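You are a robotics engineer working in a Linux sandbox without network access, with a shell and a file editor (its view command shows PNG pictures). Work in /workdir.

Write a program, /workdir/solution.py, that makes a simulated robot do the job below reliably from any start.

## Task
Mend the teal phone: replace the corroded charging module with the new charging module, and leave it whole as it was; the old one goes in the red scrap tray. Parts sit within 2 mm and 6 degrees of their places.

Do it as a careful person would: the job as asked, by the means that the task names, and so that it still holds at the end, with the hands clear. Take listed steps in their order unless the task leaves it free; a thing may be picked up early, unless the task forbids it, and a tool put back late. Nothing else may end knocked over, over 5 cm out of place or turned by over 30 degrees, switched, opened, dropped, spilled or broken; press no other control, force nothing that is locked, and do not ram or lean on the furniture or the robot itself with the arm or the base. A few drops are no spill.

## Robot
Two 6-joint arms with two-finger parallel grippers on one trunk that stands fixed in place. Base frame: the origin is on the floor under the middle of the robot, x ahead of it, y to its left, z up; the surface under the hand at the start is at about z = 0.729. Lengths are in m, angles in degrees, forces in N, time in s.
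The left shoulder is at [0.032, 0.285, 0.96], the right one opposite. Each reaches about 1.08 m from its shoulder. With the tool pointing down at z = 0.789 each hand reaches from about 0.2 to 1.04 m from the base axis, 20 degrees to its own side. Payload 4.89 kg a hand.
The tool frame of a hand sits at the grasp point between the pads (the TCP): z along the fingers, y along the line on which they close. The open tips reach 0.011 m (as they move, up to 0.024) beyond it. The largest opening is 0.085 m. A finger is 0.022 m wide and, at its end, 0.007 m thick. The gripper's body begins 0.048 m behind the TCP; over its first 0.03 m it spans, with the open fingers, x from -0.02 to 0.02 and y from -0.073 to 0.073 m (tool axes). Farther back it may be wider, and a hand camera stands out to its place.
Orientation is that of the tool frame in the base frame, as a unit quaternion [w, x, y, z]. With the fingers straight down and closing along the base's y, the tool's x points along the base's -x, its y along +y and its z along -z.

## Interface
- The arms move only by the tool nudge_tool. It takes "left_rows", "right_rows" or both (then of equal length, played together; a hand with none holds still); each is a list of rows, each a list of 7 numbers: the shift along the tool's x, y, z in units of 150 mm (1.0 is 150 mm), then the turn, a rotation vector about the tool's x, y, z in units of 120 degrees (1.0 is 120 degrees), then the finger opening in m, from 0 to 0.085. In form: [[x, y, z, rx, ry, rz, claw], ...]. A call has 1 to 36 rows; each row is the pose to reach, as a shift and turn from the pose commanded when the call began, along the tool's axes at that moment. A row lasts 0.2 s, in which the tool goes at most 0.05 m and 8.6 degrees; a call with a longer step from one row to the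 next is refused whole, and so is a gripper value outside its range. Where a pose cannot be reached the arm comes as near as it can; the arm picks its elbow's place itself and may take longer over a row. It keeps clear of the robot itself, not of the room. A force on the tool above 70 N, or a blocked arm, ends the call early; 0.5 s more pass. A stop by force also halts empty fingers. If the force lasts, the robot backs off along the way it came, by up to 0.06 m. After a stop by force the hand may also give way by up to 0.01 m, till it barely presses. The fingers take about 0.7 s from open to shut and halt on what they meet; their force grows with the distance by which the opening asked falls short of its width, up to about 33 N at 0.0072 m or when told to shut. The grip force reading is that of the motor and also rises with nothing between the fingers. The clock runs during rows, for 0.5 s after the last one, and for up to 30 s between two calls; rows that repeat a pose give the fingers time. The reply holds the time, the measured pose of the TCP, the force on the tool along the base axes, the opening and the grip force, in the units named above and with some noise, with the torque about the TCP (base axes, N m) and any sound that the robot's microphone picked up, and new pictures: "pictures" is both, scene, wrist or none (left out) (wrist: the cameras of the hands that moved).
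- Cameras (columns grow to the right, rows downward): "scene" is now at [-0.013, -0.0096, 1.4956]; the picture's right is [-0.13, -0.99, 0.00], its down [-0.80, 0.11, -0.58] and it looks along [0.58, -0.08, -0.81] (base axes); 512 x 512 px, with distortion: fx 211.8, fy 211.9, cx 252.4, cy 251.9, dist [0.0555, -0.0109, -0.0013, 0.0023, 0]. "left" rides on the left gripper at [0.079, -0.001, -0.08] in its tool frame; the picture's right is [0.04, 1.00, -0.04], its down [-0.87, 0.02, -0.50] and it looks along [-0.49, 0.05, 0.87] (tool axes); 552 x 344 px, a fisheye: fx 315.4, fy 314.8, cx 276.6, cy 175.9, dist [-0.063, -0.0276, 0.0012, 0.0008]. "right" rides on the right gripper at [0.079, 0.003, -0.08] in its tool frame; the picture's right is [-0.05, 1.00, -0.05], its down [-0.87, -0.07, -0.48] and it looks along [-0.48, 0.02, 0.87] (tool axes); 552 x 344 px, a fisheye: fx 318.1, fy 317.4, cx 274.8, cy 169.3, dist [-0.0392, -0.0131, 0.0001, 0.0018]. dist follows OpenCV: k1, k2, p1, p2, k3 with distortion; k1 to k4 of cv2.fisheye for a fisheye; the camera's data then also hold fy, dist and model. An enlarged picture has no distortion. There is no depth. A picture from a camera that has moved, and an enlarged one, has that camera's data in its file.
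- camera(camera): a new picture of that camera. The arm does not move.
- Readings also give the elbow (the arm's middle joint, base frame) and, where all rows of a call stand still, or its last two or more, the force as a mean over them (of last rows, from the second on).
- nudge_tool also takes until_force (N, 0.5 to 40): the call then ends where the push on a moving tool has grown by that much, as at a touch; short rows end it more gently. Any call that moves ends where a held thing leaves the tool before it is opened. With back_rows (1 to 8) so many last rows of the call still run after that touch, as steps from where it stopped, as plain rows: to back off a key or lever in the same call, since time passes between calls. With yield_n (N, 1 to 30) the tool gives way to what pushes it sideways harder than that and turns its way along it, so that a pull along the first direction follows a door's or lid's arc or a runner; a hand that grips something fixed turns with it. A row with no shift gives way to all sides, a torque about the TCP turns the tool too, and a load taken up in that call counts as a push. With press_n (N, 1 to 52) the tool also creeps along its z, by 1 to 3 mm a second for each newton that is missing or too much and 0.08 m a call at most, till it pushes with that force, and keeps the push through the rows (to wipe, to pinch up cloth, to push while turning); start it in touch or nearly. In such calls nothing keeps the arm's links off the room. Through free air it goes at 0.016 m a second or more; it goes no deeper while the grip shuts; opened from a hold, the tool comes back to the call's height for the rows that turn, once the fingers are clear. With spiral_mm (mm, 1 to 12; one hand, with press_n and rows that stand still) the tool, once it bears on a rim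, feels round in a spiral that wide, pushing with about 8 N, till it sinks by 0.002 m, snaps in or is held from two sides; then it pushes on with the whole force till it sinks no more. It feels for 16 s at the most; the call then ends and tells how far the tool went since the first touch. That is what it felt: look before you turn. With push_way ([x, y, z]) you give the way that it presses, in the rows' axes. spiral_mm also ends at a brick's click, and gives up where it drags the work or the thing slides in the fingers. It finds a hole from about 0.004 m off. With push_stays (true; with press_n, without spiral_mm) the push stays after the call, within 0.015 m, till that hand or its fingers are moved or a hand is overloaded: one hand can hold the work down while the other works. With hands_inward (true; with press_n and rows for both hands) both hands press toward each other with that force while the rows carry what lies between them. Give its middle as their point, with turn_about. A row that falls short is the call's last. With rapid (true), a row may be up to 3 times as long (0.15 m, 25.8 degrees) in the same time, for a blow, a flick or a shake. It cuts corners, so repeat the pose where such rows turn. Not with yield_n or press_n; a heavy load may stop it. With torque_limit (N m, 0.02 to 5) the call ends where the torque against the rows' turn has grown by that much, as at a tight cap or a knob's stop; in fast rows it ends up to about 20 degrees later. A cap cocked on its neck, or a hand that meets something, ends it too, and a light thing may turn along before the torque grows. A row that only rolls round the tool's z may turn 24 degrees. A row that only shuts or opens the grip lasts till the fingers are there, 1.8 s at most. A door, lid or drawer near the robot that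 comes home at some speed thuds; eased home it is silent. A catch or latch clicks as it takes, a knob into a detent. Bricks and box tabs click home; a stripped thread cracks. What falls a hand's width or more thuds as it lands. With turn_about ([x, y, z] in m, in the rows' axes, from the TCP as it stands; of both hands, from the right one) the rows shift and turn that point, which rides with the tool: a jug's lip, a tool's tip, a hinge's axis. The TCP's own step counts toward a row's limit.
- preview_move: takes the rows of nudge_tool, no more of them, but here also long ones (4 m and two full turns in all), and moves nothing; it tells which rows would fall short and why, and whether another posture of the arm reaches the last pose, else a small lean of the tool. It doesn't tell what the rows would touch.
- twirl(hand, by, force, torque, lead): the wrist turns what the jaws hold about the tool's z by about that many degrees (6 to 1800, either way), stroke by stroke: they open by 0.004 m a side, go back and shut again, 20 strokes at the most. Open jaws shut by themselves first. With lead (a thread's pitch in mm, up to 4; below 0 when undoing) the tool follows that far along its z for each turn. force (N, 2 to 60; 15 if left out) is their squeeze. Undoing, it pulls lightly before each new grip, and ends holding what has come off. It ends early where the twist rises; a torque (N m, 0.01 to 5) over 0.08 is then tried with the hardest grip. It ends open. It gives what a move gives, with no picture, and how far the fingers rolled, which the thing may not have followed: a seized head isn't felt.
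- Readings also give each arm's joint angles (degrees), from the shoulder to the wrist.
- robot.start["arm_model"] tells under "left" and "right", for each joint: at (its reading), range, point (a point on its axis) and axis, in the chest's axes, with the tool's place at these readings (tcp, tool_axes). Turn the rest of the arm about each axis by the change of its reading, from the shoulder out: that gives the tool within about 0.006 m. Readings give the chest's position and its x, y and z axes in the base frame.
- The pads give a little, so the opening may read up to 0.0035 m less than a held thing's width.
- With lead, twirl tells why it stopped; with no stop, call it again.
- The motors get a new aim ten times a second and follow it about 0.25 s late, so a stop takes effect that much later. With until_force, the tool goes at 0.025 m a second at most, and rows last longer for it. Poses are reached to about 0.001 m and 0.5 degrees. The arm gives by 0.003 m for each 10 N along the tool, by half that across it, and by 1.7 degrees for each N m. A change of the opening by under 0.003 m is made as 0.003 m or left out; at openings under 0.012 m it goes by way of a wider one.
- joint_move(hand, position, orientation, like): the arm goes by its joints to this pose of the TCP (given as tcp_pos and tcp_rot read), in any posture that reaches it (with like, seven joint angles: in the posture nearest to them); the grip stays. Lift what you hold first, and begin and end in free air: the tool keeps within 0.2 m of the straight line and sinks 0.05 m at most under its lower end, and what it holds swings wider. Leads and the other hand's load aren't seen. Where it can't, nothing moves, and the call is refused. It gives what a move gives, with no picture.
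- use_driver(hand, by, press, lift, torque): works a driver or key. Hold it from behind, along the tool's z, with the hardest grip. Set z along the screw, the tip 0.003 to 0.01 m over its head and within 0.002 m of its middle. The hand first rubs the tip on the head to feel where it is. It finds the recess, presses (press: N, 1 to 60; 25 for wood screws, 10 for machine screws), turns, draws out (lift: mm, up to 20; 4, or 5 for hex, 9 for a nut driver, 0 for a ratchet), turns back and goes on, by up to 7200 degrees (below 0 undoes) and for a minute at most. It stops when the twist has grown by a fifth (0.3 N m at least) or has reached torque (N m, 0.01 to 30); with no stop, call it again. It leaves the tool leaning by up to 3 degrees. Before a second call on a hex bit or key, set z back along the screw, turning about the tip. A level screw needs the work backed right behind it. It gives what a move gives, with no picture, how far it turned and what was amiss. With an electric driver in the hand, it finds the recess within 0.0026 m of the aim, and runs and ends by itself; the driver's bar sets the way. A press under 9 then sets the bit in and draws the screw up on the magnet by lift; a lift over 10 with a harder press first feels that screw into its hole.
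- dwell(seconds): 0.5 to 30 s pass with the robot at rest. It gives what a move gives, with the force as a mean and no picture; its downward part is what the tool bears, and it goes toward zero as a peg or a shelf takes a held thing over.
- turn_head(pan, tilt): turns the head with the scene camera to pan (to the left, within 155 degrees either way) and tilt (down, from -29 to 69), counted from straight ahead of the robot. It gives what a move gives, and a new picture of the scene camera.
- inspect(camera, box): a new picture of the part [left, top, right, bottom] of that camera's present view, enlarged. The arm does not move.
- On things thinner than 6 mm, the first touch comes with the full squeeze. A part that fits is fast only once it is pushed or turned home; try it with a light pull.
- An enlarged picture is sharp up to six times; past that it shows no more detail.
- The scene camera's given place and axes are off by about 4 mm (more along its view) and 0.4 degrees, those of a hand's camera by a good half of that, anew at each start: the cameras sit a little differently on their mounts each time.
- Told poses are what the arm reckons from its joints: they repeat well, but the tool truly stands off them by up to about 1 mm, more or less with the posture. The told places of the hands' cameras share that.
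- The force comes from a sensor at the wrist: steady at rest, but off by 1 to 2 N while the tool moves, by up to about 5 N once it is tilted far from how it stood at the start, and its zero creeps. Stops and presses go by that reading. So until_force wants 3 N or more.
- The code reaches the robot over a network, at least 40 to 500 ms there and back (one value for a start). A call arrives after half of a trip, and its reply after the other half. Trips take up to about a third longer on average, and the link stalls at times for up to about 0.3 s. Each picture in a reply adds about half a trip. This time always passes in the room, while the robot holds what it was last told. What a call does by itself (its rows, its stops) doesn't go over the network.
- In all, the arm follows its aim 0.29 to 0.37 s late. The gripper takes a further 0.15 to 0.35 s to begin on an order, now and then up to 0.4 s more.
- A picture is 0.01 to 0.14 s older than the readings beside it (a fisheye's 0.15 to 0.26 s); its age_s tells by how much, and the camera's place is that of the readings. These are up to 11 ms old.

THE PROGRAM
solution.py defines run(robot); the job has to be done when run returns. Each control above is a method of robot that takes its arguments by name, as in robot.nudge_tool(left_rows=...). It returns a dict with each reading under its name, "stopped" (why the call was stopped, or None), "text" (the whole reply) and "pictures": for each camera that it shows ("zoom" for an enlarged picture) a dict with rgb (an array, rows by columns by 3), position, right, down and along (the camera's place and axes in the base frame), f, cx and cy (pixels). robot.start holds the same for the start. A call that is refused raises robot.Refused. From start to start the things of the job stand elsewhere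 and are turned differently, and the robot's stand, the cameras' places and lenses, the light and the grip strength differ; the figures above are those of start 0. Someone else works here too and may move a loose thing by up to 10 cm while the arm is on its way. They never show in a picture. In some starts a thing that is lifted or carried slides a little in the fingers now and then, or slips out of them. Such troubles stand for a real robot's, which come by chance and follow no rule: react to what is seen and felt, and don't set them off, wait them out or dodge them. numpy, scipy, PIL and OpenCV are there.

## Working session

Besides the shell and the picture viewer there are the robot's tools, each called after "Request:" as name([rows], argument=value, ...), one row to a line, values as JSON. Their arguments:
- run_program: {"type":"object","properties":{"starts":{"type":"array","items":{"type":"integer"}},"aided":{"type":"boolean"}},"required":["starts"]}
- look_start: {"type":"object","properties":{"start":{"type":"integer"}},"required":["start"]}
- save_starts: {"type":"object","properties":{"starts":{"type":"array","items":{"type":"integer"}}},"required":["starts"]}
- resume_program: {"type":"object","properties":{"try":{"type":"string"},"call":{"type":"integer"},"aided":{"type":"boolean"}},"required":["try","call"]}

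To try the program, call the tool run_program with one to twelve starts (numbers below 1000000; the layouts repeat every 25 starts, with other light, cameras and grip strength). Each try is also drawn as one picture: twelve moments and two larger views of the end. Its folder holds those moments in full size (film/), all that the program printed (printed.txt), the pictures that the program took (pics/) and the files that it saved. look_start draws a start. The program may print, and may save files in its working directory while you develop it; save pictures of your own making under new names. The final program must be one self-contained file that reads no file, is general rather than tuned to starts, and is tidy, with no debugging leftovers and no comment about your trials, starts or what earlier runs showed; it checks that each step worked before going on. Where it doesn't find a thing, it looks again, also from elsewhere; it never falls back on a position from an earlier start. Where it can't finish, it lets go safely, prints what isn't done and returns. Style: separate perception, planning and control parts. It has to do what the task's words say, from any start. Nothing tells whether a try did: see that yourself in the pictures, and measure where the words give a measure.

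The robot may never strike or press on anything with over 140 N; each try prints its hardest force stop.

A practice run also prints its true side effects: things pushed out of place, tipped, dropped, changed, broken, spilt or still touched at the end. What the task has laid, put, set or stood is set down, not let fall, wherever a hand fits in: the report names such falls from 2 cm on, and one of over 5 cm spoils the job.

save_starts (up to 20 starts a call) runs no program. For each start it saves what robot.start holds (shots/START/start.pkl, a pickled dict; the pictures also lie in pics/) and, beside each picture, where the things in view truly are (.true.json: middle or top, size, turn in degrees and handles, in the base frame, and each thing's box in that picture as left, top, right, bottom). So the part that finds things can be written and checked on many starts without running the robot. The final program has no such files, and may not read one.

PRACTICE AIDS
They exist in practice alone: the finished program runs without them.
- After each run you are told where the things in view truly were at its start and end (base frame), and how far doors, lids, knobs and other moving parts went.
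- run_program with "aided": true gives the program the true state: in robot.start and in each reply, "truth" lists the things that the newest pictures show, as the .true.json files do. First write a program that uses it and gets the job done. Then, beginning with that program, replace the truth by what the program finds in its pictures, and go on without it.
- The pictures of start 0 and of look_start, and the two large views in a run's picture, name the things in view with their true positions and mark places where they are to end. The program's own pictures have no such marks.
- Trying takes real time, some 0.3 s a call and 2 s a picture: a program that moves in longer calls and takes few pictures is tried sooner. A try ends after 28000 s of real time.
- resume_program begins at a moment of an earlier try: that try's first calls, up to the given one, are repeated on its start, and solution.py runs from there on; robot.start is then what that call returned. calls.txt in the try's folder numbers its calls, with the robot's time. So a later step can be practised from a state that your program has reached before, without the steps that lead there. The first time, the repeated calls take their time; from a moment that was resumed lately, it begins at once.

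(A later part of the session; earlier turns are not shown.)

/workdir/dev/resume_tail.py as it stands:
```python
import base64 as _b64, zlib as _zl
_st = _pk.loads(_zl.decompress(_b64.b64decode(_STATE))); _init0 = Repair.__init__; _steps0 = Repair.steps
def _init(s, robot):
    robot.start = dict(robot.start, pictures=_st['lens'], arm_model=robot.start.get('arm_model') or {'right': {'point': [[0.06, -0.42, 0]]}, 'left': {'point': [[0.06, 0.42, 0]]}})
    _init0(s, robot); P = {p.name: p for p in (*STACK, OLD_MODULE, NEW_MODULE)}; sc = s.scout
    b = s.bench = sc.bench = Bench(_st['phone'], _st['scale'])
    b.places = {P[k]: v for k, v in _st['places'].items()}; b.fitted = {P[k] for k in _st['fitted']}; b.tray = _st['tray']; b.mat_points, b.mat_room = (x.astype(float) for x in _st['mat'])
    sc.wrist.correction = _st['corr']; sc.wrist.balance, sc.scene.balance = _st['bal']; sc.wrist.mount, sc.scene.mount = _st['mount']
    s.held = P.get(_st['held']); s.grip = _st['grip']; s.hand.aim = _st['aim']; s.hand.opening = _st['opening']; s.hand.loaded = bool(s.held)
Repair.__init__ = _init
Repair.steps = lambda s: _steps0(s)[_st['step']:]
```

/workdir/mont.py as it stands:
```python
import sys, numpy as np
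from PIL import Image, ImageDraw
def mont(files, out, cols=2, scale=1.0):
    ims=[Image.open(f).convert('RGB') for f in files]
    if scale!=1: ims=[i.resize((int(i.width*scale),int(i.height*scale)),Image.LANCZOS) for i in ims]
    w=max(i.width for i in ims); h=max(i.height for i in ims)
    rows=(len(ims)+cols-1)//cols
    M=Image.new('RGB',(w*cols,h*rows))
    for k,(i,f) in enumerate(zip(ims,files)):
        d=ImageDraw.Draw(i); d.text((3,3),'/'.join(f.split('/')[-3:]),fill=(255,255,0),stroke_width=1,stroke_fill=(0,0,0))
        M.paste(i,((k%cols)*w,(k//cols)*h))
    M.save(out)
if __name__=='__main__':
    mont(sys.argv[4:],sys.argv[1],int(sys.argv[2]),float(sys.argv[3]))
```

```bash
cd /workdir && cat src/5_scout.py
```

```text
# ======================================================================================================
# Looking round: perception for which the head or the hand has to move
# ======================================================================================================

WORK_AREA = np.array([0.62, -0.03, 0.757])      # middle of the hands' reach, at about the holder's height
FOUND = 0.6                                     # score at which a close look counts


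class Scout:
    def __init__(self, robot, hand):
        self.robot, self.hand = robot, hand
        self.wrist = Camera(robot, hand.side, robot.start["pictures"][hand.side], hand)
        self.scene = Camera(robot, "scene", robot.start["pictures"]["scene"])
        self.bench = None

    def stand_back(self):
        """Raise the hand out of the head camera's way."""
        self.hand.travel(pose((0.58, -0.30, 1.06)), max(self.hand.aim[2, 3], 0.86))

    def face(self, point):
        x, y, z = point - self.scene.mount[:3, 3]
        reply = self.robot.turn_head(pan=float(np.degrees(np.arctan2(y, x))),
                                     tilt=float(min(np.degrees(np.arctan2(-z, np.hypot(x, y))), 65)))
        self.scene.mount = told_pose(reply["pictures"]["scene"])

    # ---- the phone

    def find_phone(self):
        shapes = [Shape(CLOSED_PHONE, scale) for scale in (0.96, 1.01)]
        self.stand_back()
        for aside in (0.0, 0.25, -0.25):
            centre = WORK_AREA + (0, aside, 0)
            self.face(centre)
            view = self.scene.look(square(centre, 0.27))
            sighting = best(search(view, shape, centre, 0.22) for shape in shapes)
            if sighting.score > 0.2:
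                balance_white(view, sighting.pose)
                return sighting.pose
        raise Setback("the phone is not to be seen")

    def measure_phone(self, phone):
        """Look at the holder's screws from several sides, which also shows how the hand camera truly sits."""
        marks, scale, miss = [], 1.0, np.inf
        self.wrist.correction = np.eye(4)
        for index, station in enumerate(SURVEY_STATIONS):
            self.hand.travel(phone @ station, phone[2, 3] + 0.06, opening=0.012)
            view = self.wrist.look(apply(phone, SCREWS * (1.3, 2.4, 0) * MM))
            if index == 0:
                phone = best(search(view, Shape(CLOSED_PHONE), view.slide(phone[:3, 3], phone[2, 3] + lift), 0.03,
                                    yaw_of(phone) + np.arange(-8, 9)) for lift in np.arange(-0.024, 0.025, 0.006)).pose
                balance_white(view, phone)
            for screw in SCREWS:
                near = apply(phone, screw * scale * MM)
                pixel = find_screw(view, near, 0.012) if view.shows(near[None])[0] else None
                if pixel is not None:
                    marks.append((view, screw, pixel))
            if len(marks) >= 3:
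                phone, scale, self.wrist.correction, miss = survey_holder(marks, phone)
        if len(marks) < 9 or miss > 0.3:
            raise Setback("the holder's screws were not seen clearly")
        return phone, scale

    def touch_off(self, phone, scale):
        """Touch the cover to tie the camera's heights to the fingertips."""
        top = phone @ pose((0, 0, COVER.seat[1] * scale * MM + finger_reach(0.02)))
        self.hand.travel(raised(top, 6 * MM), top[2, 3] + 0.015, opening=0.02)
        if not self.hand.feel(raised(top, -7 * MM)):
            raise Setback("the cover was not felt where it was seen")
        error = self.hand.pose[2, 3] - top[2, 3]
        self.hand.move(raised(top, 0.015))
        self.wrist.correction = shifted(self.wrist.correction, self.wrist.mount[2, :3] * error)
        return raised(phone, error)

    def survey(self):
        phone, scale = self.measure_phone(self.find_phone())
        self.bench = Bench(self.touch_off(phone, scale), scale)
        return self.bench

    # ---- the mat and the tray

    def look_over_bench(self):
        """Find the bare mat and the scrap tray with the head camera, turning the head if need be."""
        bench = self.bench
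        self.stand_back()
        for aside in (0.0, -0.25, 0.25):
            centre = at_height(shifted(bench.phone, (-0.1, aside - 0.08, 0)), bench.level(MAT_LEVEL))[:3, 3]
            if aside:
                self.face(centre)
            view = self.scene.look(square(centre, 0.33))
            if not aside:
                bench.mat_points, bench.mat_room = find_free_mat(view, centre, 0.36)
            tray = find_tray(view, np.r_[centre[:2], bench.level(BOARD_LEVEL + TRAY_HEIGHT / 2)], 0.42)
            if tray.score > 0.5:
                bench.tray = tray.pose
                return
        raise Setback("the scrap tray is not to be seen")

    def tray_below(self, near):
        """Look for the tray round a place with the hand camera; returns whether it is there."""
        centre = np.r_[near[:2, 3], self.bench.level(BOARD_LEVEL + TRAY_HEIGHT / 2)]
        tray = find_tray(self.wrist.look(square(centre, 0.09)), centre, 0.16)
        self.bench.tray = tray.pose if tray.score > 0.25 else None
        return self.bench.tray is not None

    def lies_in_tray(self, place):
        bench = self.bench
        if not bench.at_tray_height(place):
            return False
        self.hand.travel(self.viewpoint(OLD_MODULE, place, 0.085), bench.travel_level, MAX_OPENING)
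        return self.tray_below(place) and bench.within_tray(place)

    # ---- the parts

    def viewpoint(self, part, place, height):
        hover = self.bench.hover(part, place, height)
        return hover if self.hand.can_turn_to(hover) else hover @ pose(yaw=180)

    def look_closely(self, part, place, margin):
        shape = self.bench.shapes[part]
        self.hand.travel(self.viewpoint(part, place, 0.025), self.bench.travel_level, self.bench.width(part) + 0.012)
        return self.wrist.look(apply(place, shape.surround(margin)))

    def confirm(self, part, place):
        """The exact pose of a part that lies within a few millimetres of a place, or None."""
        view = self.look_closely(part, place, 0.008)
        sighting = fit([view], self.bench.shapes[part], place, (3, 3, 1, 1.5, 1.5, 4),
                       sunk=self.bench.lies_in_seat(part, place))
        return sighting.pose if sighting.score > FOUND + 0.1 else None

    def seek(self, part, near):
        """The pose of a part that lies in any way within a few centimetres of a place, or None."""
        bench, shape = self.bench, self.bench.shapes[part]
        near = pose(near[:3, 3], yaw_of(bench.phone))
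        self.hand.travel(self.viewpoint(part, near, 0.085), bench.travel_level, MAX_OPENING)
        wide = self.wrist.look(square(near[:3, 3], shape.radius / 2 + 0.065))
        rough = recognise(wide, shape, near[:3, 3], 0.055, bench.resting_levels(part))
        if rough.score < FOUND / 2:
            return None
        close = self.look_closely(part, rough.pose, 0.012)
        sighting = fit([wide, close], shape, rough.pose, (4, 4, 4, 6, 6, 4), sunk=bench.lies_in_seat(part, rough.pose))
        return sighting.pose if sighting.score > FOUND else None

    def scan_for(self, part):
        """Likely places of a part anywhere round the phone, as the head camera sees them."""
        shape, doubtful = self.bench.shapes[part], []
        for x, y in ((-0.03, -0.11), (-0.03, 0.11), (-0.25, -0.11), (-0.25, 0.11), (-0.03, -0.33), (-0.25, -0.33),
                     (0.1, -0.2), (0.1, 0.02), (-0.14, 0.3)):
            self.stand_back()
            centre = np.r_[self.bench.phone[:2, 3] + (x, y), self.bench.level(BOARD_LEVEL) + shape.height]
            sighting = search(self.scene.look(square(centre, 0.125 + shape.radius / 2)), shape, centre, 0.125)
            if sighting.score > 0.45:
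                yield sighting.pose
            else:
                doubtful.append(sighting)
        for sighting in sorted(doubtful, key=lambda s: -s.score)[:3]:
            yield sighting.pose

    def locate(self, part):
        """Find a part: where it was left, else near there, else anywhere on the bench."""
        last, found = self.bench.places.get(part), None
        if last is not None:
            found = self.confirm(part, last)
            if found is None:
                found = self.seek(part, last)
        if found is None:
            sought = (self.seek(part, near) for near in self.scan_for(part))
            found = next((place for place in sought if place is not None), None)
        if found is None:
            raise Setback(f"the {part.name} is not to be seen")
        if part == STRIP and abs(yaw_of(inv(last) @ found)) > 90:
            found = found @ pose(yaw=180)       # its ends look alike: keep it the way round that it was
        self.bench.places[part] = found if tilt_of(found) > 2 else levelled(found)
        return self.bench.places[part]

    def in_fingers(self, part, grip):
        """How a held part sits in the hand's frame, given how it last did, or None."""
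        shape, hand = self.bench.shapes[part], self.hand
        view = self.wrist.look(apply(hand.pose @ grip, shape.surround(0.012)))
        freedom = (3, 0.7, 2, 1, 4, 1.5)
        sighting = fit([view], shape, hand.pose @ grip, freedom)
        if sighting.score < 0.85:
            tips = pose((0, 0, -finger_reach(hand.width)))
            slides = [tips @ pose((x * MM, 0, 0), pitch=pitch) @ inv(tips)
                      for x in range(-9, 10, 3) for pitch in (0, -8, 8, -18, 18)]
            sighting = best([sighting] + [fit([view], shape, hand.pose @ slide @ grip, freedom) for slide in slides])
        return inv(hand.pose) @ sighting.pose if sighting.score > FOUND else None
```

```bash
cd /workdir && cat src/6_job.py; cat build.sh; cat dev/hooks.py
```

```text
# ======================================================================================================
# The job
# ======================================================================================================

ATTEMPTS = 6
SQUEEZE = 5.0 * MM          # how far the opening asked falls short of a held part's width
HARD_SQUEEZE = 8.0 * MM


class Repair:
    def __init__(self, robot):
        self.hand, self.idle_hand = Hand(robot, "right"), Hand(robot, "left")
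        self.scout = Scout(robot, self.hand)
        self.bench = None
        self.held = self.grip = None        # the part in the fingers, and its pose in the hand's frame
        self.stubborn = set()               # fitted parts that a gentle grip has not pulled free

    # ---- handling parts

    def grasp(self, part, place):
        """Close the fingers on the sides of a part."""
        bench, hand = self.bench, self.hand
        width, grasp = bench.width(part), bench.grasp(part, place)
        if not hand.can_turn_to(grasp):
            grasp = grasp @ pose(yaw=180)
        # A module's pocket leaves only its top edge free, so the fingers are set close, on the pocket's ribs.
        play = 2.4 * MM if part in (OLD_MODULE, NEW_MODULE) and bench.lies_in_seat(part, place) else 7 * MM
        hand.travel(grasp @ pose((0, 0, (part.depth + 3) * MM)), bench.travel_level, width + play, pace=0.015)
        hand.feel(grasp, pace=1.5 * MM)
        if hand.pose[2, 3] > grasp[2, 3] + (part.depth - 1.2) * MM:
            raise Setback(f"the fingers do not get down beside the {part.name}")
        hand.set_fingers(width - (HARD_SQUEEZE if part in self.stubborn else SQUEEZE))
        if not hand.holds(width):
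            raise Setback(f"the fingers did not close on the {part.name}")
        self.held, self.grip, hand.loaded = part, inv(hand.pose) @ place, True

    def pull(self, then=()):
        """Draw the held part straight up out of its snap fit, and go on to any poses given."""
        part, hand = self.held, self.hand
        stroke = 0.026 if part in self.stubborn else 0.016
        self.stubborn.add(part)
        hand.sounds = ""
        try:
            hand.move(raised(hand.aim, stroke), *then, pace=3 * MM)
        finally:
            if "pop" in hand.sounds:
                self.bench.fitted.remove(part)
                self.stubborn.remove(part)
        if part in self.bench.fitted:
            raise Setback(f"the {part.name} did not come free")

    def pick(self, part, place):
        self.grasp(part, place)
        if part in self.bench.fitted:
            self.pull()
        else:
            self.hand.move(raised(self.hand.aim, 0.008), pace=3 * MM, settle=0)

    def check_grip(self):
        """See how the held part now sits between the fingers."""
        if not self.hand.holds(self.bench.width(self.held)):
            raise Setback(f"the {self.held.name} has left the fingers")
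        grip = self.scout.in_fingers(self.held, self.grip)
        if grip is None:
            raise Setback(f"the {self.held.name} has shifted in the fingers")
        self.grip = grip

    def carry(self, target):
        """Bring the held part over a place, level and just high enough."""
        level = self.bench.carry_level(self.held)
        start, goal = (at_height(levelled(place), level) @ inv(self.grip)
                       for place in (self.hand.aim @ self.grip, target))
        if tilt_of(inv(self.hand.aim) @ start) > 3:
            self.hand.move(at_height(self.hand.aim, start[2, 3]), start, pace=0.012, settle=0)
        self.hand.travel(goal, goal[2, 3], pace=0.022)

    def lower(self, target):
        """Lower the held part till it rests; returns how far above the place that is."""
        hand, goal = self.hand, target @ inv(self.grip)
        hand.move(at_height(goal, hand.aim[2, 3]), pace=0.012, settle=0)
        if not hand.feel(raised(goal, 4 * MM), pace=3.5 * MM) and not hand.feel(raised(goal, -12 * MM)):
            raise Setback(f"the {self.held.name} found no rest")
        return hand.pose[2, 3] - goal[2, 3]

    def release(self):
        bench, part, hand = self.bench, self.held, self.hand
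        bench.places[part] = bench.seat(part) if part in bench.fitted else hand.pose @ self.grip
        self.held, hand.loaded = None, False
        hand.set_fingers(bench.width(part) + 6 * MM)
        hand.move(at_height(hand.aim, max(bench.travel_level, hand.aim[2, 3] + 0.012)), pace=0.012, settle=0)

    def park(self, yaw=0.0, checked=True):
        """Lay the held part on the bare mat."""
        spot = self.bench.parking(self.held, self.hand.shoulder, yaw)
        self.carry(spot)
        if checked:
            self.check_grip()
        if self.lower(spot) > 3 * MM and checked:
            self.bench.keep_off(spot)
            raise Setback("something lies on the mat where the part was to go")
        self.release()

    def let_go(self):
        """After a setback: lay down what is still held, or note where it was lost, and lift the hand clear."""
        hand = self.hand
        if self.held and hand.squeezes:
            try:
                hand.move(hand.pose)
                if self.held not in self.bench.fitted:
                    self.park(checked=False)
            except Setback:
                if self.held and hand.squeezes:
                    hand.feel(at_height(hand.aim, self.bench.level(MAT_LEVEL)), pace=2 * MM)
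        if self.held:
            self.release()
        elif not self.bench or hand.aim[2, 3] < self.bench.travel_level - MM:
            hand.set_fingers(hand.width + 6 * MM if hand.squeezes else hand.opening)
            hand.move(raised(hand.pose, 0.02), pace=0.012)

    def feel_top(self, home):
        """How far above its fitted height the fingertips meet a part."""
        self.hand.feel(raised(home, -4 * MM))
        return self.hand.pose[2, 3] - home[2, 3]

    def press_home(self, part):
        """Press a part that lies in its seat till it snaps; returns whether it is felt to have gone down."""
        bench, hand = self.bench, self.hand
        opening = part.press_opening * bench.unit
        home = bench.seat(part) @ pose((0, 0, finger_reach(opening)), part.press_yaw)
        hand.travel(raised(home, 6 * MM), bench.travel_level, opening)
        hand.sounds = ""
        proud = self.feel_top(home)
        if proud < (PROUD + 1.5) * MM:
            hand.press(most=48)
            proud = self.feel_top(home)
        hand.move(at_height(home, bench.travel_level), settle=0)
        if "snap" in hand.sounds or abs(proud) < 0.5 * MM:
            bench.fitted.add(part)
            bench.places[part] = bench.seat(part)
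        return part in bench.fitted and abs(proud) < PROUD * MM

    # ---- the steps

    def survey(self):
        self.idle_hand.travel(pose((0.42, 0.46, 1.08)), 1.0, pace=0.045)
        self.bench = self.scout.survey()

    def take_out(self, part):
        self.pick(part, self.scout.locate(part))
        self.park()

    def loosen(self, part):
        """Pull a module free and leave it in its pocket: it then rests higher, which gives a safer hold."""
        if part in self.bench.fitted:
            self.grasp(part, self.scout.locate(part))
            self.pull(then=[raised(self.hand.pose, PROUD * MM)])
            self.release()

    def scrap(self, part):
        bench, scout = self.bench, self.scout
        if scout.lies_in_tray(scout.locate(part)):
            return
        if bench.tray is None:
            scout.look_over_bench()
            scout.locate(part)
        self.pick(part, bench.places[part])
        for _ in range(3):
            expected = bench.tray
            self.carry(bench.scrap_place())
            if not scout.tray_below(expected):
                raise Setback("the scrap tray is no longer where it stood")
            if apart(bench.tray, expected) < 0.012:
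                break
        self.check_grip()
        if self.lower(bench.scrap_place()) > 6 * MM:
            bench.tray = None
            raise Setback("the corroded module does not get down into the tray")
        self.release()
        if not scout.lies_in_tray(scout.locate(part)):
            raise Setback("the corroded module is not in the tray")

    def put_in(self, part):
        bench, scout = self.bench, self.scout
        if not bench.lies_in_seat(part, scout.locate(part)):
            self.pick(part, bench.places[part])
            if abs(yaw_of(self.grip)) > 90:
                # The wrist cannot turn it right round in one go.
                self.park(yaw=90)
                self.pick(part, scout.locate(part))
            self.carry(bench.seat(part))
            self.check_grip()
            if tilt_of(self.grip) > 6:
                raise Setback(f"the {part.name} has tipped in the fingers")
            if self.lower(raised(bench.seat(part), PROUD * MM)) > 2.5 * MM:
                raise Setback(f"the {part.name} does not get down into its seat")
            self.release()
            if not bench.lies_in_seat(part, scout.locate(part)):
                raise Setback(f"the {part.name} does not lie in its seat")
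        if not self.press_home(part):
            self.pick(part, scout.locate(part))
            raise Setback(f"the {part.name} did not snap home")

    def steps(self):
        return [("find the phone", self.survey),
                ("find the bare mat and the scrap tray", self.scout.look_over_bench),
                *[(f"take out the {part.name}", self.take_out, part) for part in STACK[::-1]],
                ("pull the corroded module free", self.loosen, OLD_MODULE),
                ("put the corroded module in the scrap tray", self.scrap, OLD_MODULE),
                *[(f"fit the {part.name}", self.put_in, part) for part in (NEW_MODULE, *STACK)],
                ("see that the corroded module is still in the tray", self.scrap, OLD_MODULE)]

    def persist(self, step, *arguments):
        """Do a step, starting it afresh after each setback."""
        for attempts_left in reversed(range(ATTEMPTS)):
            try:
                return step(*arguments)
            except Setback as setback:
                if not attempts_left:
                    raise
                print(f"Trying again: {setback}")
            with suppress(Setback):
                self.let_go()


def run(robot):
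    repair = Repair(robot)
    remaining = repair.steps()
    try:
        while remaining:
            repair.persist(*remaining[0][1:])
            remaining.pop(0)
        print("The phone is mended and the corroded module lies in the scrap tray.")
    except Setback as setback:
        print(f"Stopped: {setback}. Not done: {'; '.join(step[0] for step in remaining)}.")
    with suppress(Setback):
        repair.let_go()
        repair.scout.stand_back()
#!/bin/bash
# build.sh [dev]
cd /workdir; cat src/[1-6]_*.py > solution.py; cp solution.py dev/final.py
[ "$1" = dev ] && cat dev/hooks.py >> solution.py
python3 -c "import solution" 


# ---------------- development hooks
import pickle as _pk, time as _tm, traceback as _tb, builtins as _bi
np.set_printoptions(precision=2, suppress=True, linewidth=220)
_S = dict(t=0, call=0, pic=0, truth={}, rep=None, calls=[])
_TN = {"back cover": "teal back cover", "battery": "flat battery", "speaker box": "speaker box", "link strip": "link strip",
       "corroded module": "corroded charging module", "new module": "charging module"}
def _log(*a):
    with open('log.txt', 'a') as f: _bi.print('%3d %5.1f' % (_S['call'], _S['t']), *a, file=f)
def print(*a):
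    _log('PRINT', *a); _bi.print(*[str(x)[:150] for x in a])
def _ps(T):
    e = Rotation.from_matrix(T[:3, :3]).as_euler('ZYX', degrees=True)
    return '(%.1f %.1f %.1f | %.1f %.1f %.1f)' % (*(T[:3, 3] * 1000), *e)
class _Robot:
    def __init__(s, r):
        s._r = r; s.start = r.start; s.Refused = r.Refused
    def __getattr__(s, n):
        def f(**k):
            r = getattr(s._r, n)(**k); _S['call'] += 1; _S['t'] = r.get('time', _S['t'])
            for t in r.get('truth', []): _S['truth'][t['name']] = (t, _S['call'])
            if n == 'inspect': _S['pic'] += 1
            c = dict(r); c['pictures'] = {a: {x: (y if x != 'rgb' else y.shape) for x, y in b.items()} for a, b in r.get('pictures', {}).items()}
            _S['calls'].append((n, k, c))
            return r
        return f
def _wrap(owner, name, after=None, before=None):
    g = globals(); old = getattr(owner, name) if owner else g[name]
    def new(*a, **k):
        if before: before(*a, **k)
        r = old(*a, **k)
        if after: after(r, *a, **k)
        return r
    setattr(owner, name, new) if owner else g.__setitem__(name, new)
def _rel(T):
    b = _S['rep'].scout.bench
    return _ps(inv(b.phone) @ T) if b else _ps(T)
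def _play_after(r, h, poses, **o):
    tip = h.pose @ pose((0, 0, -finger_reach(h.width)))
    snd = [l for l in _S['calls'][-1][2]['text'].splitlines() if l.startswith(('heard', 'stops so'))]
    _log('    mv', 'F' if o else ' ', 'tip', _rel(tip), 'err', (h.aim[:3, 3] - h.pose[:3, 3]) * 1000, 'w %.1f/%.1f g %.0f' % (h.width * 1000, h.opening * 1000, _S['calls'][-1][2][h.side + '_grasp_force']), 'f', h.force, *snd, (r or '')[28:70])
_wrap(Hand, '_play', _play_after)
_wrap(Camera, 'look', lambda v, *a: setattr(v, 'id', _S['pic']))
def _name(shape):
    b = _S['rep'].scout.bench
    return next((p for p, s in b.shapes.items() if s is shape), None) if b else None
def _fit_after(r, views, shape, guess, *a, **k):
    p = _name(shape); b = _S['rep'].scout.bench; tr = ''
    if p and _TN[p.name] in _S['truth']:
        t, c = _S['truth'][_TN[p.name]]
        mid = apply(r.pose, [(shape.points[:, 0].max() + shape.points[:, 0].min()) / 2, 0, -shape.height / 2])
        tr = 'vs truth%s %s yaw %.1f tilt %d' % ('' if c == _S['call'] else '(old)', (mid - t['centre']) * 1000, wrap(yaw_of(r.pose) - t['yaw'] - 90), t['tilt'])
    _log('  fit', p.name if p else '', [v.id for v in views], 'score %.2f' % r.score, 'seat', _ps(inv(b.seat(p)) @ r.pose) if p else '', 'chg', _ps(inv(guess) @ r.pose), tr)
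_wrap(None, 'fit', _fit_after)
_wrap(None, 'search', lambda r, v, sh, *a, **k: _log('  search', getattr(_name(sh), 'name', ''), v.id, 'score %.2f' % r.score, _ps(r.pose)))
_wrap(None, 'find_tray', lambda r, v, *a: _log('  tray', v.id, 'score %.2f' % r.score, _ps(r.pose), [_S['truth'].get('red scrap tray', [{}])[0].get(k) for k in ('centre', 'yaw')]))
_wrap(None, 'survey_holder', lambda r, m, g: _log('  survey', len(m), _ps(r[0]), 'scale %.4f' % r[1], 'cam', _ps(r[2]), 'miss %.3f' % r[3]))
_wrap(None, 'balance_white', lambda r, v, p: _log('  balance', v.camera.name, v.camera.balance, 'light %.0f' % v.light))
_wrap(Repair, '__init__', lambda r, s, rb: _S.__setitem__('rep', s))
_wrap(Scout, 'touch_off', lambda r, s, p, sc: _log('  touch_off %.2f' % ((r[2, 3] - p[2, 3]) * 1000), _S['truth'].get('phone body', [None])[0]))
for _n in ('take_out', 'scrap', 'loosen', 'put_in', 'grasp', 'carry', 'lower', 'press_home', 'seek', 'scan_for', 'let_go'):
    _wrap(Repair if hasattr(Repair, _n) else Scout, _n, None, lambda s, *a, _n=_n, **k: _log(('== ' if _n in ('take_out', 'scrap', 'put_in', 'loosen') else ' -') + _n, *[x.name for x in a if isinstance(x, Part)]))
_wrap(Repair, 'lower', lambda r, *a: _log('  rest %.1f' % (r * 1000)))
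_wrap(Repair, 'feel_top', lambda r, *a: _log('  proud %.1f' % (r * 1000)))
_wrap(Scout, 'in_fingers', lambda r, s, p, g: _log('  slide', p.name, _ps(inv(g) @ r) if r is not None else None))
_wrap(None, 'find_screw', lambda r, v, n, h: r is None and _log('  no screw', v.id, n * 1000))
def _leaflet(r, s):
    t = _S['truth'].get('port repair leaflet')
    if t and not _S.get('leaf'): _S['leaf'] = 1; s.scene.look(np.array(t[0]['centre']) + [[0.05, .2, .13], [-.1, -.2, -.13], [-.1, .2, -.13]]); _log('  leaflet', _S['pic'])
_wrap(Scout, 'look_over_bench', _leaflet)
_run = run
def run(robot):
    t0 = _tm.time()
    try:
        _run(_Robot(robot))
    except Exception:
        _log(_tb.format_exc()); _bi.print(_tb.format_exc()[-400:])
    st = dict(robot.start); st['pictures'] = {a: {x: (y if x != 'rgb' else y.shape) for x, y in b.items()} for a, b in st['pictures'].items()}
    _pk.dump((st, _S['calls']), open('calls.pkl', 'wb'))
    _log('real %.0f s cpu %.0f s pics %d' % (_tm.time() - t0, _tm.process_time(), _S['pic']))
```

```bash
cd /workdir; ls runs; cat dev/resume.py dev/replay.py dev/show.py
```

```text
002_start0
003_start0
004_start0
005_start0
006_start0
007_start0
008_start0
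009_start0
010_start0
011_start0
012_start0
013_start0
014_start0
015_start0
016_start1
016_start4
016_start5
016_start7
017_start5
"""resume.py run call [script.py] : build a dev solution.py that goes on from that call (script defines go(rep))"""
import sys, base64, zlib, subprocess; sys.path.insert(0,'/workdir/dev')
from replay import *
run=os.path.abspath(sys.argv[1]); N=int(sys.argv[2])
m=module(run+'/solution.py','old'); f=Fake(run); f.calls=f.calls[:N]; lens=f.start['pictures']
cur=[0]; old=m.Repair.persist
def persist(s,*a): old(s,*a); cur[0]+=1
m.Repair.persist=persist
last={}; play=m.Hand._play
def _play(h,*a,**k):
    r=play(h,*a,**k); last[h.side]=h.opening; return r
m.Hand._play=_play
cwd=os.getcwd(); os.chdir(tempfile.mkdtemp())
try: m._run(m._Robot(f))
except End: pass
os.chdir(cwd); r=m._S['rep']; b=r.bench; sc=r.scout
keep=b.mat_room>0.03
st=dict(step=cur[0],phone=b.phone,scale=b.scale,places={p.name:v for p,v in b.places.items()},fitted=[p.name for p in b.fitted],tray=b.tray,mat=(b.mat_points[keep].astype('f4'),b.mat_room[keep].astype('f4')),
  corr=sc.wrist.correction,bal=(sc.wrist.balance,sc.scene.balance),mount=(sc.wrist.mount,sc.scene.mount),held=r.held and r.held.name,grip=r.grip,aim=r.hand.aim,opening=last['right'],lens=lens)
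subprocess.run(['./build.sh','dev'])
with open('solution.py','a') as o:
    o.write('\n_STATE=%r\n'%base64.b64encode(zlib.compress(pickle.dumps(st))))
    o.write(open('dev/resume_tail.py').read())
    if len(sys.argv)>3: o.write(open(sys.argv[3]).read()+'\nRepair.steps=lambda s:[("go",lambda: go(s))]\nATTEMPTS=1\n')
print('step',cur[0],r.steps()[cur[0]][0],'held',st['held'])
"""Offline replay of a recorded run: cases(run) -> list of fit/search inputs usable with the current source."""
import pickle, glob, sys, os, importlib.util, numpy as np, cv2, tempfile
from PIL import Image
np.set_printoptions(precision=2, suppress=True, linewidth=220)
def module(path, name='m'):
    spec = importlib.util.spec_from_file_location(name, path); m = importlib.util.module_from_spec(spec); sys.modules[name] = m; spec.loader.exec_module(m); return m
class End(BaseException): pass
class Fake:
    class Refused(Exception): pass
    def __init__(s, run):
        st, s.calls = pickle.load(open(run + '/calls.pkl', 'rb')); s.i = 0
        s.zooms = sorted(glob.glob(run + '/pics/*_zoom.png'), key=lambda f: int(os.path.basename(f).split('_')[0])); s.z = 0
        s.start = s.fill(st)
    def fill(s, r):
        r = dict(r); r['pictures'] = {k: dict(v) for k, v in r['pictures'].items()}
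        for k, p in r['pictures'].items():
            if k == 'zoom':
                p['file'] = s.zooms[s.z]; p['rgb'] = np.array(Image.open(s.zooms[s.z]).convert('RGB')); s.z += 1
            else: p['rgb'] = np.zeros(p['rgb'], np.uint8)
        return r
    def __getattr__(s, n):
        def f(**k):
            if s.i >= len(s.calls): raise End()
            m, _, r = s.calls[s.i]; s.i += 1
            assert m == n, (m, n, s.i)
            if isinstance(r, str): raise s.Refused(r)
            return s.fill(r)
        return f
def cases(run):
    run = os.path.abspath(run); cache = run + '/cases.pkl'
    if os.path.exists(cache): return pickle.load(open(cache, 'rb'))
    m = module(run + '/solution.py', 'old'); out = []
    init = m.View.__init__
    def vinit(v, picture, camera, *a, **k):
        init(v, picture, camera, *a, **k); v.pic = {k: x for k, x in picture.items() if k != 'rgb'}
        v.handstate = (camera.hand.pose, camera.hand.width) if camera.hand else None
    m.View.__init__ = vinit
    vd = lambda v: dict(pic=v.pic, hand=v.handstate, correction=v.camera.correction.copy(), balance=v.camera.balance.copy(), id=v.id, cam=v.camera.name)
    def rec(name):
        old = getattr(m, name)
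        def new(views, *a, **k):
            r = old(views, *a, **k); b = m._S['rep'].bench
            p = m._name(a[0]) if isinstance(a[0], m.Shape) else None
            t = m._S['truth'].get(m._TN[p.name]) if p else None
            fr = sys._getframe(1); callers = []
            while fr is not None: callers.append(fr.f_code.co_name); fr = fr.f_back
            out.append(dict(kind=name, run=os.path.basename(run), call=m._S['call'], views=[vd(v) for v in (views if isinstance(views, list) else [views])], part=p.name if p else None,
                            args=[x for x in a if not isinstance(x, m.Shape)], kw=k, scale=b.scale if b else None, phone=b.phone if b else None, callers=[c for c in callers if c not in ('new', '<genexpr>', '<listcomp>')][:4],
                            truth=t[0] if t else None, fresh=bool(t) and t[1] == m._S['call'], alltruth={k: v[0] for k, v in m._S['truth'].items()},
                            pose=getattr(r, 'pose', None), score=getattr(r, 'score', None)))
            return r
        setattr(m, name, new)
    for n in ('fit', 'search', 'find_tray', 'find_screw', 'find_free_mat'):
        if hasattr(m, n): rec(n)
    cwd = os.getcwd(); os.chdir(tempfile.mkdtemp()); so = sys.stdout; sys.stdout = open(os.devnull, 'w')
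    try: m._run(m._Robot(Fake(run)))
    except End: pass
    finally: os.chdir(cwd); sys.stdout = so
    pickle.dump(out, open(cache, 'wb')); return out
class O: pass
def view(m, d):
    cam = O(); cam.correction, cam.balance, cam.hand, cam.name = d['correction'], d['balance'], None, d['cam']
    if d['hand']: cam.hand = O(); cam.hand.pose, cam.hand.width = d['hand']
    v = m.View(dict(d['pic'], rgb=np.array(Image.open(d['pic']['file']).convert('RGB'))), cam); v.id = d['id']; v.file = d['pic']['file']; return v
def part(m, name): return next(p for p in (*m.STACK, m.OLD_MODULE, m.NEW_MODULE) if p.name == name)
def ps(T):
    from scipy.spatial.transform import Rotation
    return '(%5.1f %5.1f %5.1f |%5.1f %4.1f %4.1f)' % (*(T[:3, 3] * 1000), *Rotation.from_matrix(T[:3, :3]).as_euler('ZYX', degrees=True))
def draw(m, v, shape, poses, k=1):
    im = np.array(Image.open(v.file).convert('RGB')); im = cv2.resize(im, None, fx=k, fy=k)
    for T, c in zip(poses, ((0, 255, 0), (255, 0, 255), (0, 255, 255))):
        for p in v.project(m.apply(T, shape.points)): cv2.circle(im, tuple(int(x) for x in ((p + .5) * k - .5) * 16), 24, c, -1, cv2.LINE_AA, 4)
    return im
"""show.py run cols scale id[:which]... : overlay guess (green) and current-source fit (magenta) for the fit whose last view is id"""
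import sys; sys.path.insert(0,'/workdir/dev')
from replay import *
m=module('/workdir/dev/final.py')
cs=[c for c in cases(sys.argv[1]) if c['kind']=='fit' and c['part']]; cols=int(sys.argv[2]); k=float(sys.argv[3]); ims=[]
for a in sys.argv[4:]:
    c=[c for c in cs if c['views'][-1]['id']==int(a)]; c=max(c,key=lambda c:c['score'])
    vs=[view(m,d) for d in c['views']]; sh=m.Shape(part(m,c['part']).blocks,c['scale'])
    r=m.fit(vs,sh,*c['args'],**c['kw']); im=draw(m,vs[-1],sh,[c['args'][0],r.pose],k)
    cv2.putText(im,'%s %.2f'%(a,r.score),(5,20),0,0.6,(255,255,0),2); ims.append(im)
h=max(i.shape[0] for i in ims); w=max(i.shape[1] for i in ims); M=np.zeros((h*((len(ims)+cols-1)//cols),w*cols,3),np.uint8)
for n,i in enumerate(ims): M[n//cols*h:n//cols*h+i.shape[0],n%cols*w:n%cols*w+i.shape[1]]=i
Image.fromarray(M).save('/tmp/o.png')
```

```bash
cd /workdir && sed -n '1,200p' runs/016_start4/log.txt | awk '$1>=34' | cut -c1-230 | head -90; ls runs/016_start4 runs/016_start4/pics | head -60
```

```text
 34  67.6     mv   tip (-213.7 32.3 26.9 | -0.1 -0.1 -0.2) err [-0.24 -0.63  0.15] w 67.2/66.9 g 0 f [ 0.2  0.7 -0.4] 
 34  67.6 == take_out battery
 35  71.6     mv   tip (-0.6 0.3 31.3 | -0.1 0.0 -0.2) err [-0.12 -0.41  0.03] w 57.0/56.5 g 0 f [-0.6  0.1  0. ] 
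 36  71.6   fit battery [11] score 0.95 seat (-0.3 -0.1 0.0 | 0.1 0.2 0.0) chg (-0.3 -0.1 0.0 | 0.1 0.2 0.0) vs truth [ 0.82 -1.51 -0.37] yaw -0.2 tilt 0
 36  71.6  -grasp battery
 37  73.8     mv   tip (-0.8 0.2 14.2 | -0.1 0.0 -0.2) err [-0.26 -0.51  0.17] w 52.2/51.5 g 0 f [0.1 0.4 0.7] 
 38  76.0     mv F tip (-0.4 0.4 5.6 | -0.1 0.0 -0.2) err [-0.56 -0.81 -0.23] w 52.2/51.5 g 0 f [0.5 0.4 0.4] 
 39  77.8     mv   tip (-0.3 0.6 4.4 | -0.1 0.0 -0.1) err [-0.56 -1.01 -0.33] w 44.4/39.5 g 19 f [0.4 0.2 0.5] 
 40  80.0     mv   tip (-0.7 0.2 19.9 | -0.1 -0.1 -0.1) err [-0.26 -0.51  0.17] w 44.4/39.5 g 18 f [ 0.3  0.4 -0.7] heard: pop 
 40  80.0  -carry
 41  81.7     mv   tip (-61.2 68.9 17.7 | -0.1 -0.3 -0.3) err [0. 0. 0.] w 39.2/39.5 g 0 f [ 0.2  0.4 -0.3] ): the held thing left the tool; the comma
 41  81.7 PRINT Trying again: stopped in row 6 (right hand): the held thing left the tool; the commanded pose is now the measured one
 41  81.7  -let_go
 42  83.5     mv   tip (-61.5 69.1 19.5 | -0.1 -0.2 -0.3) err [ 0.3 -0.2  0. ] w 51.1/50.5 g 0 f [0.5 0.1 0.4] 
 43  84.5     mv   tip (-61.6 69.1 31.3 | -0.1 -0.2 -0.3) err [ 0.4 -0.1  0.2] w 51.1/50.5 g 0 f [ 0.2  0.4 -0.3] 
 43  84.5 == take_out battery
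 44  86.7     mv   tip (-62.1 68.4 45.3 | -0.1 -0.2 -0.3) err [ 0.04 -0.31  0.06] w 57.0/56.5 g 0 f [ 0.1  0.2 -0.5] 
 45  86.7   fit battery [12] score 0.10 seat (-60.5 68.5 13.9 | 2.4 -0.2 -0.9) chg (0.8 0.4 -0.1 | 2.3 0.1 -0.7) vs truth [-25.32 -12.46  26.54] yaw 18.1 tilt 22
 45  86.7  -seek battery
 46  89.8     mv   tip (-62.1 68.2 114.1 | -0.1 0.1 0.0) err [ 0.04 -0.02 -0.14] w 85.1/85.0 g 0 f [-0.1  0.6 -0.1] 
 47  89.8   search battery 13 score 0.46 (563.2 102.0 743.3 | 5.0 0.0 0.0)
 47  89.8   search battery 13 score 0.53 (559.7 100.2 754.3 | 5.0 0.0 0.0)
 47  89.8   search battery 13 score 0.52 (553.3 97.0 766.7 | 5.0 0.0 0.0)
 47  89.8   search battery 13 score 0.50 (549.1 97.6 776.5 | 10.0 0.0 0.0)
 47  89.8   fit battery [13] score 0.23 seat (-27.7 71.0 -27.8 | -12.5 -2.2 5.4) chg (-1.2 -0.9 2.2 | 0.2 -2.2 5.4) vs truth [  5.24   0.33 -15.2 ] yaw 3.3 tilt 22
 47  89.8   fit battery [13] score 0.26 seat (-28.9 70.9 -23.4 | -11.3 -0.7 0.9) chg (1.3 0.2 -4.4 | 1.4 -0.7 0.9) vs truth [  4.02  -0.47 -10.77] yaw 4.4 tilt 22
 47  89.8   fit battery [13] score 0.54 seat (-42.4 68.6 4.8 | -11.7 3.5 -13.5) chg (-4.7 -2.5 11.4 | 1.0 3.5 -13.5) vs truth [-8.34 -7.74 17.55] yaw 4.4 tilt 22
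 47  89.8   fit battery [13] score 0.47 seat (-38.4 72.5 -2.2 | -7.7 2.0 -8.4) chg (2.5 1.0 -5.4 | -0.0 2.0 -8.4) vs truth [-5.57 -2.45 10.4 ] yaw 8.1 tilt 22
 48  93.9     mv   tip (-41.8 71.8 35.4 | -11.0 0.2 -0.1) err [0.05 0.27 0.3 ] w 57.0/56.5 g 0 f [0.3 0.3 0.3] 
 49  93.9   fit battery [13, 14] score 0.58 seat (-35.9 70.9 -7.3 | -12.2 -1.2 -16.4) chg (6.6 6.2 -10.6 | -1.6 -4.5 -2.8) vs truth [-2.53 -3.7   5.49] yaw 3.3 tilt 22
 49  93.9  -scan_for battery
 50  98.7     mv   tip (-133.5 -316.0 276.9 | -17.5 0.0 -0.1) err [ 0.2 -0.4  0.1] w 57.0/56.5 g 0 f [0.2 0.4 0. ] 
 51  98.7   search battery 15 score 0.20 (547.1 0.6 750.4 | 20.0 0.0 0.0)
 52 100.7     mv   tip (-133.5 -316.0 276.9 | -17.5 0.0 -0.1) err [ 0.2 -0.4  0.1] w 57.0/56.5 g 0 f [ 0.1  0.5 -0.2] 
 53 100.7   search battery 16 score 0.48 (549.4 94.5 750.4 | -170.0 0.0 0.0)
 53 100.7  -seek battery
 54 106.8     mv   tip (-42.6 68.9 77.3 | -0.3 0.1 0.1) err [-0.03 -0.08 -0.22] w 85.1/85.0 g 0 f [ 0.1 -0.4  0.3] 
 55 106.8   search battery 17 score 0.46 (563.7 102.4 743.3 | 5.0 0.0 0.0)
 55 106.8   search battery 17 score 0.53 (560.1 100.6 754.3 | 5.0 0.0 0.0)
 55 106.8   search battery 17 score 0.51 (554.9 98.6 766.7 | 15.0 0.0 0.0)
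 55 106.8   search battery 17 score 0.43 (548.5 98.1 776.5 | 10.0 0.0 0.0)
 55 106.8   fit battery [17] score 0.43 seat (-29.8 73.0 -22.4 | -12.7 2.2 -12.8) chg (-4.2 0.0 7.6 | 0.0 2.2 -12.8) vs truth [ 2.4   0.3  -9.71] yaw 3.3 tilt 22
 55 106.8   fit battery [17] score 0.26 seat (-29.4 70.9 -21.8 | -11.4 -0.7 0.9) chg (0.3 -0.4 -2.8 | 1.3 -0.7 0.9) vs truth [ 3.55 -0.68 -9.2 ] yaw 4.3 tilt 22
 55 106.8   fit battery [17] score 0.46 seat (-34.6 71.4 -9.4 | -5.6 -2.1 -6.5) chg (0.7 0.4 -2.9 | -2.9 -2.1 -6.5) vs truth [-1.4  -2.16  3.18] yaw 9.9 tilt 22
 55 106.8   fit battery [17] score 0.43 seat (-40.9 72.7 2.5 | -6.2 3.8 -6.7) chg (0.5 0.3 -0.7 | 1.5 3.8 -6.7) vs truth [-8.18 -2.97 15.17] yaw 9.8 tilt 22
 56 110.8     mv   tip (-35.7 73.7 24.4 | -5.8 0.1 0.1) err [-0.05 -0.43  0.05] w 57.0/56.5 g 0 f [0.2 0.  0.3] 
 57 110.8   fit battery [17, 18] score 0.89 seat (-32.7 72.8 -12.7 | -13.8 -5.3 -21.1) chg (1.6 1.9 -3.1 | -8.4 -2.3 -15.0) vs truth [ 0.17 -1.23  0.2 ] yaw 0.9 tilt 22
 57 110.8  -grasp battery
 58 113.3     mv   tip (-33.9 74.7 1.2 | -13.9 -5.4 -21.1) err [ 0.39 -0.17  0.18] w 52.2/51.5 g 0 f [ 0.5  0.4 -0.2] 
 59 115.0     mv F tip (-33.2 73.4 -1.2 | -13.9 -5.4 -21.0) err [-0.4  -0.06 -0.03] w 52.2/51.5 g 0 f [0.  0.4 0.4] ): the force on the tool changed by as muc
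 59 115.0 PRINT Trying again: the fingers do not get down beside the battery
 59 115.0  -let_go
 60 116.4     mv   tip (-33.2 73.4 -1.2 | -13.9 -5.4 -21.1) err [-0.4  -0.16 -0.03] w 52.2/51.5 g 0 f [0.4 0.  0.3] 
 61 117.8     mv   tip (-33.2 73.3 18.8 | -13.9 -5.4 -21.1) err [-0.   0.2  0. ] w 52.2/51.5 g 0 f [ 0.4  0.6 -0.7] 
 61 117.8 == take_out battery
 62 118.7     mv   tip (-33.5 73.3 24.7 | -13.9 -5.4 -21.1) err [0.3  0.2  0.25] w 52.2/51.5 g 0 f [ 0.5  0.1 -1. ] 
 63 120.9     mv   tip (-33.5 78.6 24.5 | -14.9 0.1 0.0) err [-0.11  0.15 -0.05] w 57.0/56.5 g 0 f [ 0.   0.1 -0.2] 
 64 120.9   fit battery [19] score 0.93 seat (-32.7 72.7 -12.8 | -13.9 -5.3 -21.1) chg (0.1 -0.0 -0.1 | -0.1 0.0 0.0) vs truth [ 0.23 -1.27  0.08] yaw 0.8 tilt 22
 64 120.9  -grasp battery
 65 123.5     mv   tip (-33.8 74.4 0.6 | -14.1 -5.2 -21.2) err [ 0.16 -0.01  0.67] w 52.2/51.5 g 0 f [ 0.1  0.2 -0.4] 
 66 125.0     mv F tip (-33.3 73.3 -1.3 | -14.1 -5.2 -21.1) err [-0.33 -0.01 -0.04] w 52.2/51.5 g 0 f [0.  0.3 0.1] ): the force on the tool changed by as muc
 66 125.0 PRINT Trying again: the fingers do not get down beside the battery
 66 125.0  -let_go
 67 126.3     mv   tip (-33.3 73.4 -1.3 | -14.1 -5.3 -21.1) err [-0.33 -0.11 -0.04] w 52.2/51.5 g 0 f [0.3 0.1 0.2] 
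 68 127.7     mv   tip (-33.3 73.6 18.6 | -14.1 -5.3 -21.1) err [ 0.1 -0.2  0.1] w 52.2/51.5 g 0 f [ 0.3  0.4 -1. ] 
 68 127.7 == take_out battery
 69 128.7     mv   tip (-33.4 73.4 24.6 | -14.1 -5.3 -21.1) err [ 0.2  -0.    0.35] w 52.2/51.5 g 0 f [ 0.2  0.5 -0.9] 
 70 131.1     mv   tip (-33.6 78.7 24.4 | -14.9 0.1 0.0) err [0.05 0.   0.05] w 57.0/56.5 g 0 f [ 0.4  0.4 -0.2] 
 71 131.1   fit battery [20] score 0.93 seat (-32.7 72.7 -12.8 | -13.9 -5.3 -21.1) chg (0.0 0.0 0.0 | -0.0 -0.0 -0.0) vs truth [ 0.26 -1.24  0.1 ] yaw 0.8 tilt 22
 71 131.1  -grasp battery
 72 133.9     mv   tip (-33.9 74.3 1.3 | -13.7 -5.3 -21.1) err [ 0.39  0.23 -0.21] w 51.1/51.5 g 0 f [ 0.2  0.3 -0.2] 
 73 135.5     mv F tip (-33.4 73.5 -1.4 | -13.7 -5.3 -21.1) err [-0.02 -0.11  0.04] w 51.1/51.5 g 0 f [-0.4  0.5  0. ] ): the force on the tool changed by as muc
 73 135.5 PRINT Trying again: the fingers do not get down beside the battery
 73 135.5  -let_go
 74 136.9     mv   tip (-33.4 73.5 -1.4 | -13.7 -5.3 -21.1) err [-0.02 -0.11  0.04] w 51.1/51.5 g 0 f [ 0.1  0.7 -0.1] 
 75 138.3     mv   tip (-33.4 73.7 18.5 | -13.7 -5.3 -21.1) err [-0.  -0.2  0.1] w 51.1/51.5 g 0 f [ 0.2  0.4 -0.8] 
 75 138.3 == take_out battery
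 76 139.2     mv   tip (-33.3 73.1 24.3 | -13.7 -5.3 -21.1) err [-0.2   0.3   0.45] w 51.1/51.5 g 0 f [ 0.6  0.1 -0.8] 
 77 141.6     mv   tip (-33.3 78.9 24.3 | -14.8 -0.2 -0.0) err [-0.02 -0.26  0.15] w 57.0/56.5 g 0 f [ 0.   0.2 -0.2] 
 78 141.6   fit battery [21] score 0.93 seat (-32.8 72.9 -12.6 | -13.9 -5.3 -21.1) chg (-0.1 0.0 0.1 | -0.0 0.0 0.0) vs truth [ 0.12 -1.16  0.21] yaw 0.8 tilt 22
 78 141.6  -grasp battery
 79 144.4     mv   tip (-33.4 74.7 1.0 | -14.0 -5.4 -21.1) err [-0.15 -0.3   0.2 ] w 51.1/51.5 g 0 f [0.1 0.  0.1] 
 80 146.0     mv F tip (-33.9 72.8 -1.7 | -14.0 -5.4 -21.1) err [ 0.11  0.52 -0.19] w 51.1/51.5 g 0 f [0.1 0.4 0.4] ): the force on the tool changed by as muc
 80 146.0 PRINT Trying again: the fingers do not get down beside the battery
 80 146.0  -let_go
 81 147.4     mv   tip (-34.0 72.9 -1.7 | -14.0 -5.4 -21.1) err [ 0.21  0.42 -0.19] w 51.1/51.5 g 0 f [0.2 0.4 0.3] 
 82 148.8     mv   tip (-34.2 73.2 19.0 | -14.0 -5.4 -20.9) err [ 0.3 -0.2 -0.7] w 51.1/51.5 g 0 f [ 0.3  0.5 -0.9] 
 82 148.8 == take_out battery
 83 149.7     mv   tip (-34.2 73.1 24.8 | -14.0 -5.4 -21.1) err [ 0.3  -0.1  -0.05] w 51.1/51.5 g 0 f [ 0.2  0.1 -1.2] 
 84 151.9     mv   tip (-33.8 79.1 24.9 | -14.9 0.2 0.1) err [ 0.24 -0.18 -0.45] w 57.0/56.5 g 0 f [-0.2  0.2  0.1] 
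runs/016_start4:
calls.pkl
calls.txt
film
film.png
log.txt
pics
printed.txt
solution.py

runs/016_start4/pics:
000_left.json
000_left.png
000_right.json
000_right.png
000_scene.json
000_scene.png
003_scene.json
003_scene.png
004_zoom.json
004_zoom.png
007_zoom.json
007_zoom.png
009_zoom.json
009_zoom.png
012_zoom.json
012_zoom.png
015_zoom.json
015_zoom.png
018_zoom.json
018_zoom.png
025_zoom.json
025_zoom.png
026_zoom.json
026_zoom.png
029_zoom.json
029_zoom.png
037_zoom.json
037_zoom.png
046_zoom.json
046_zoom.png
057_zoom.json
057_zoom.png
060_zoom.json
060_zoom.png
062_zoom.json
062_zoom.png
065_zoom.json
065_zoom.png
067_zoom.json
067_zoom.png
070_zoom.json
070_zoom.png
072_zoom.json
072_zoom.png
081_zoom.json
081_zoom.png
089_zoom.json
089_zoom.png
097_zoom.json
```

```bash
cd /workdir && python3 mont.py /tmp/o.png 3 0.9 runs/016_start4/pics/0{57,60,62,70,72,81}_zoom.png; cat runs/016_start4/printed.txt | cut -c1-400
```

```text
Trying again: stopped in row 6 (right hand): the held thing left the tool; the commanded pose is now the measured one
Trying again: the fingers do not get down beside the battery
Trying again: the fingers do not get down beside the battery
Trying again: the fingers do not get down beside the battery
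Trying again: the fingers do not get down beside the battery
Stopped: the fingers do not get down beside the battery. Not done: take out the battery; take out the speaker box; take out the link strip; pull the c
```

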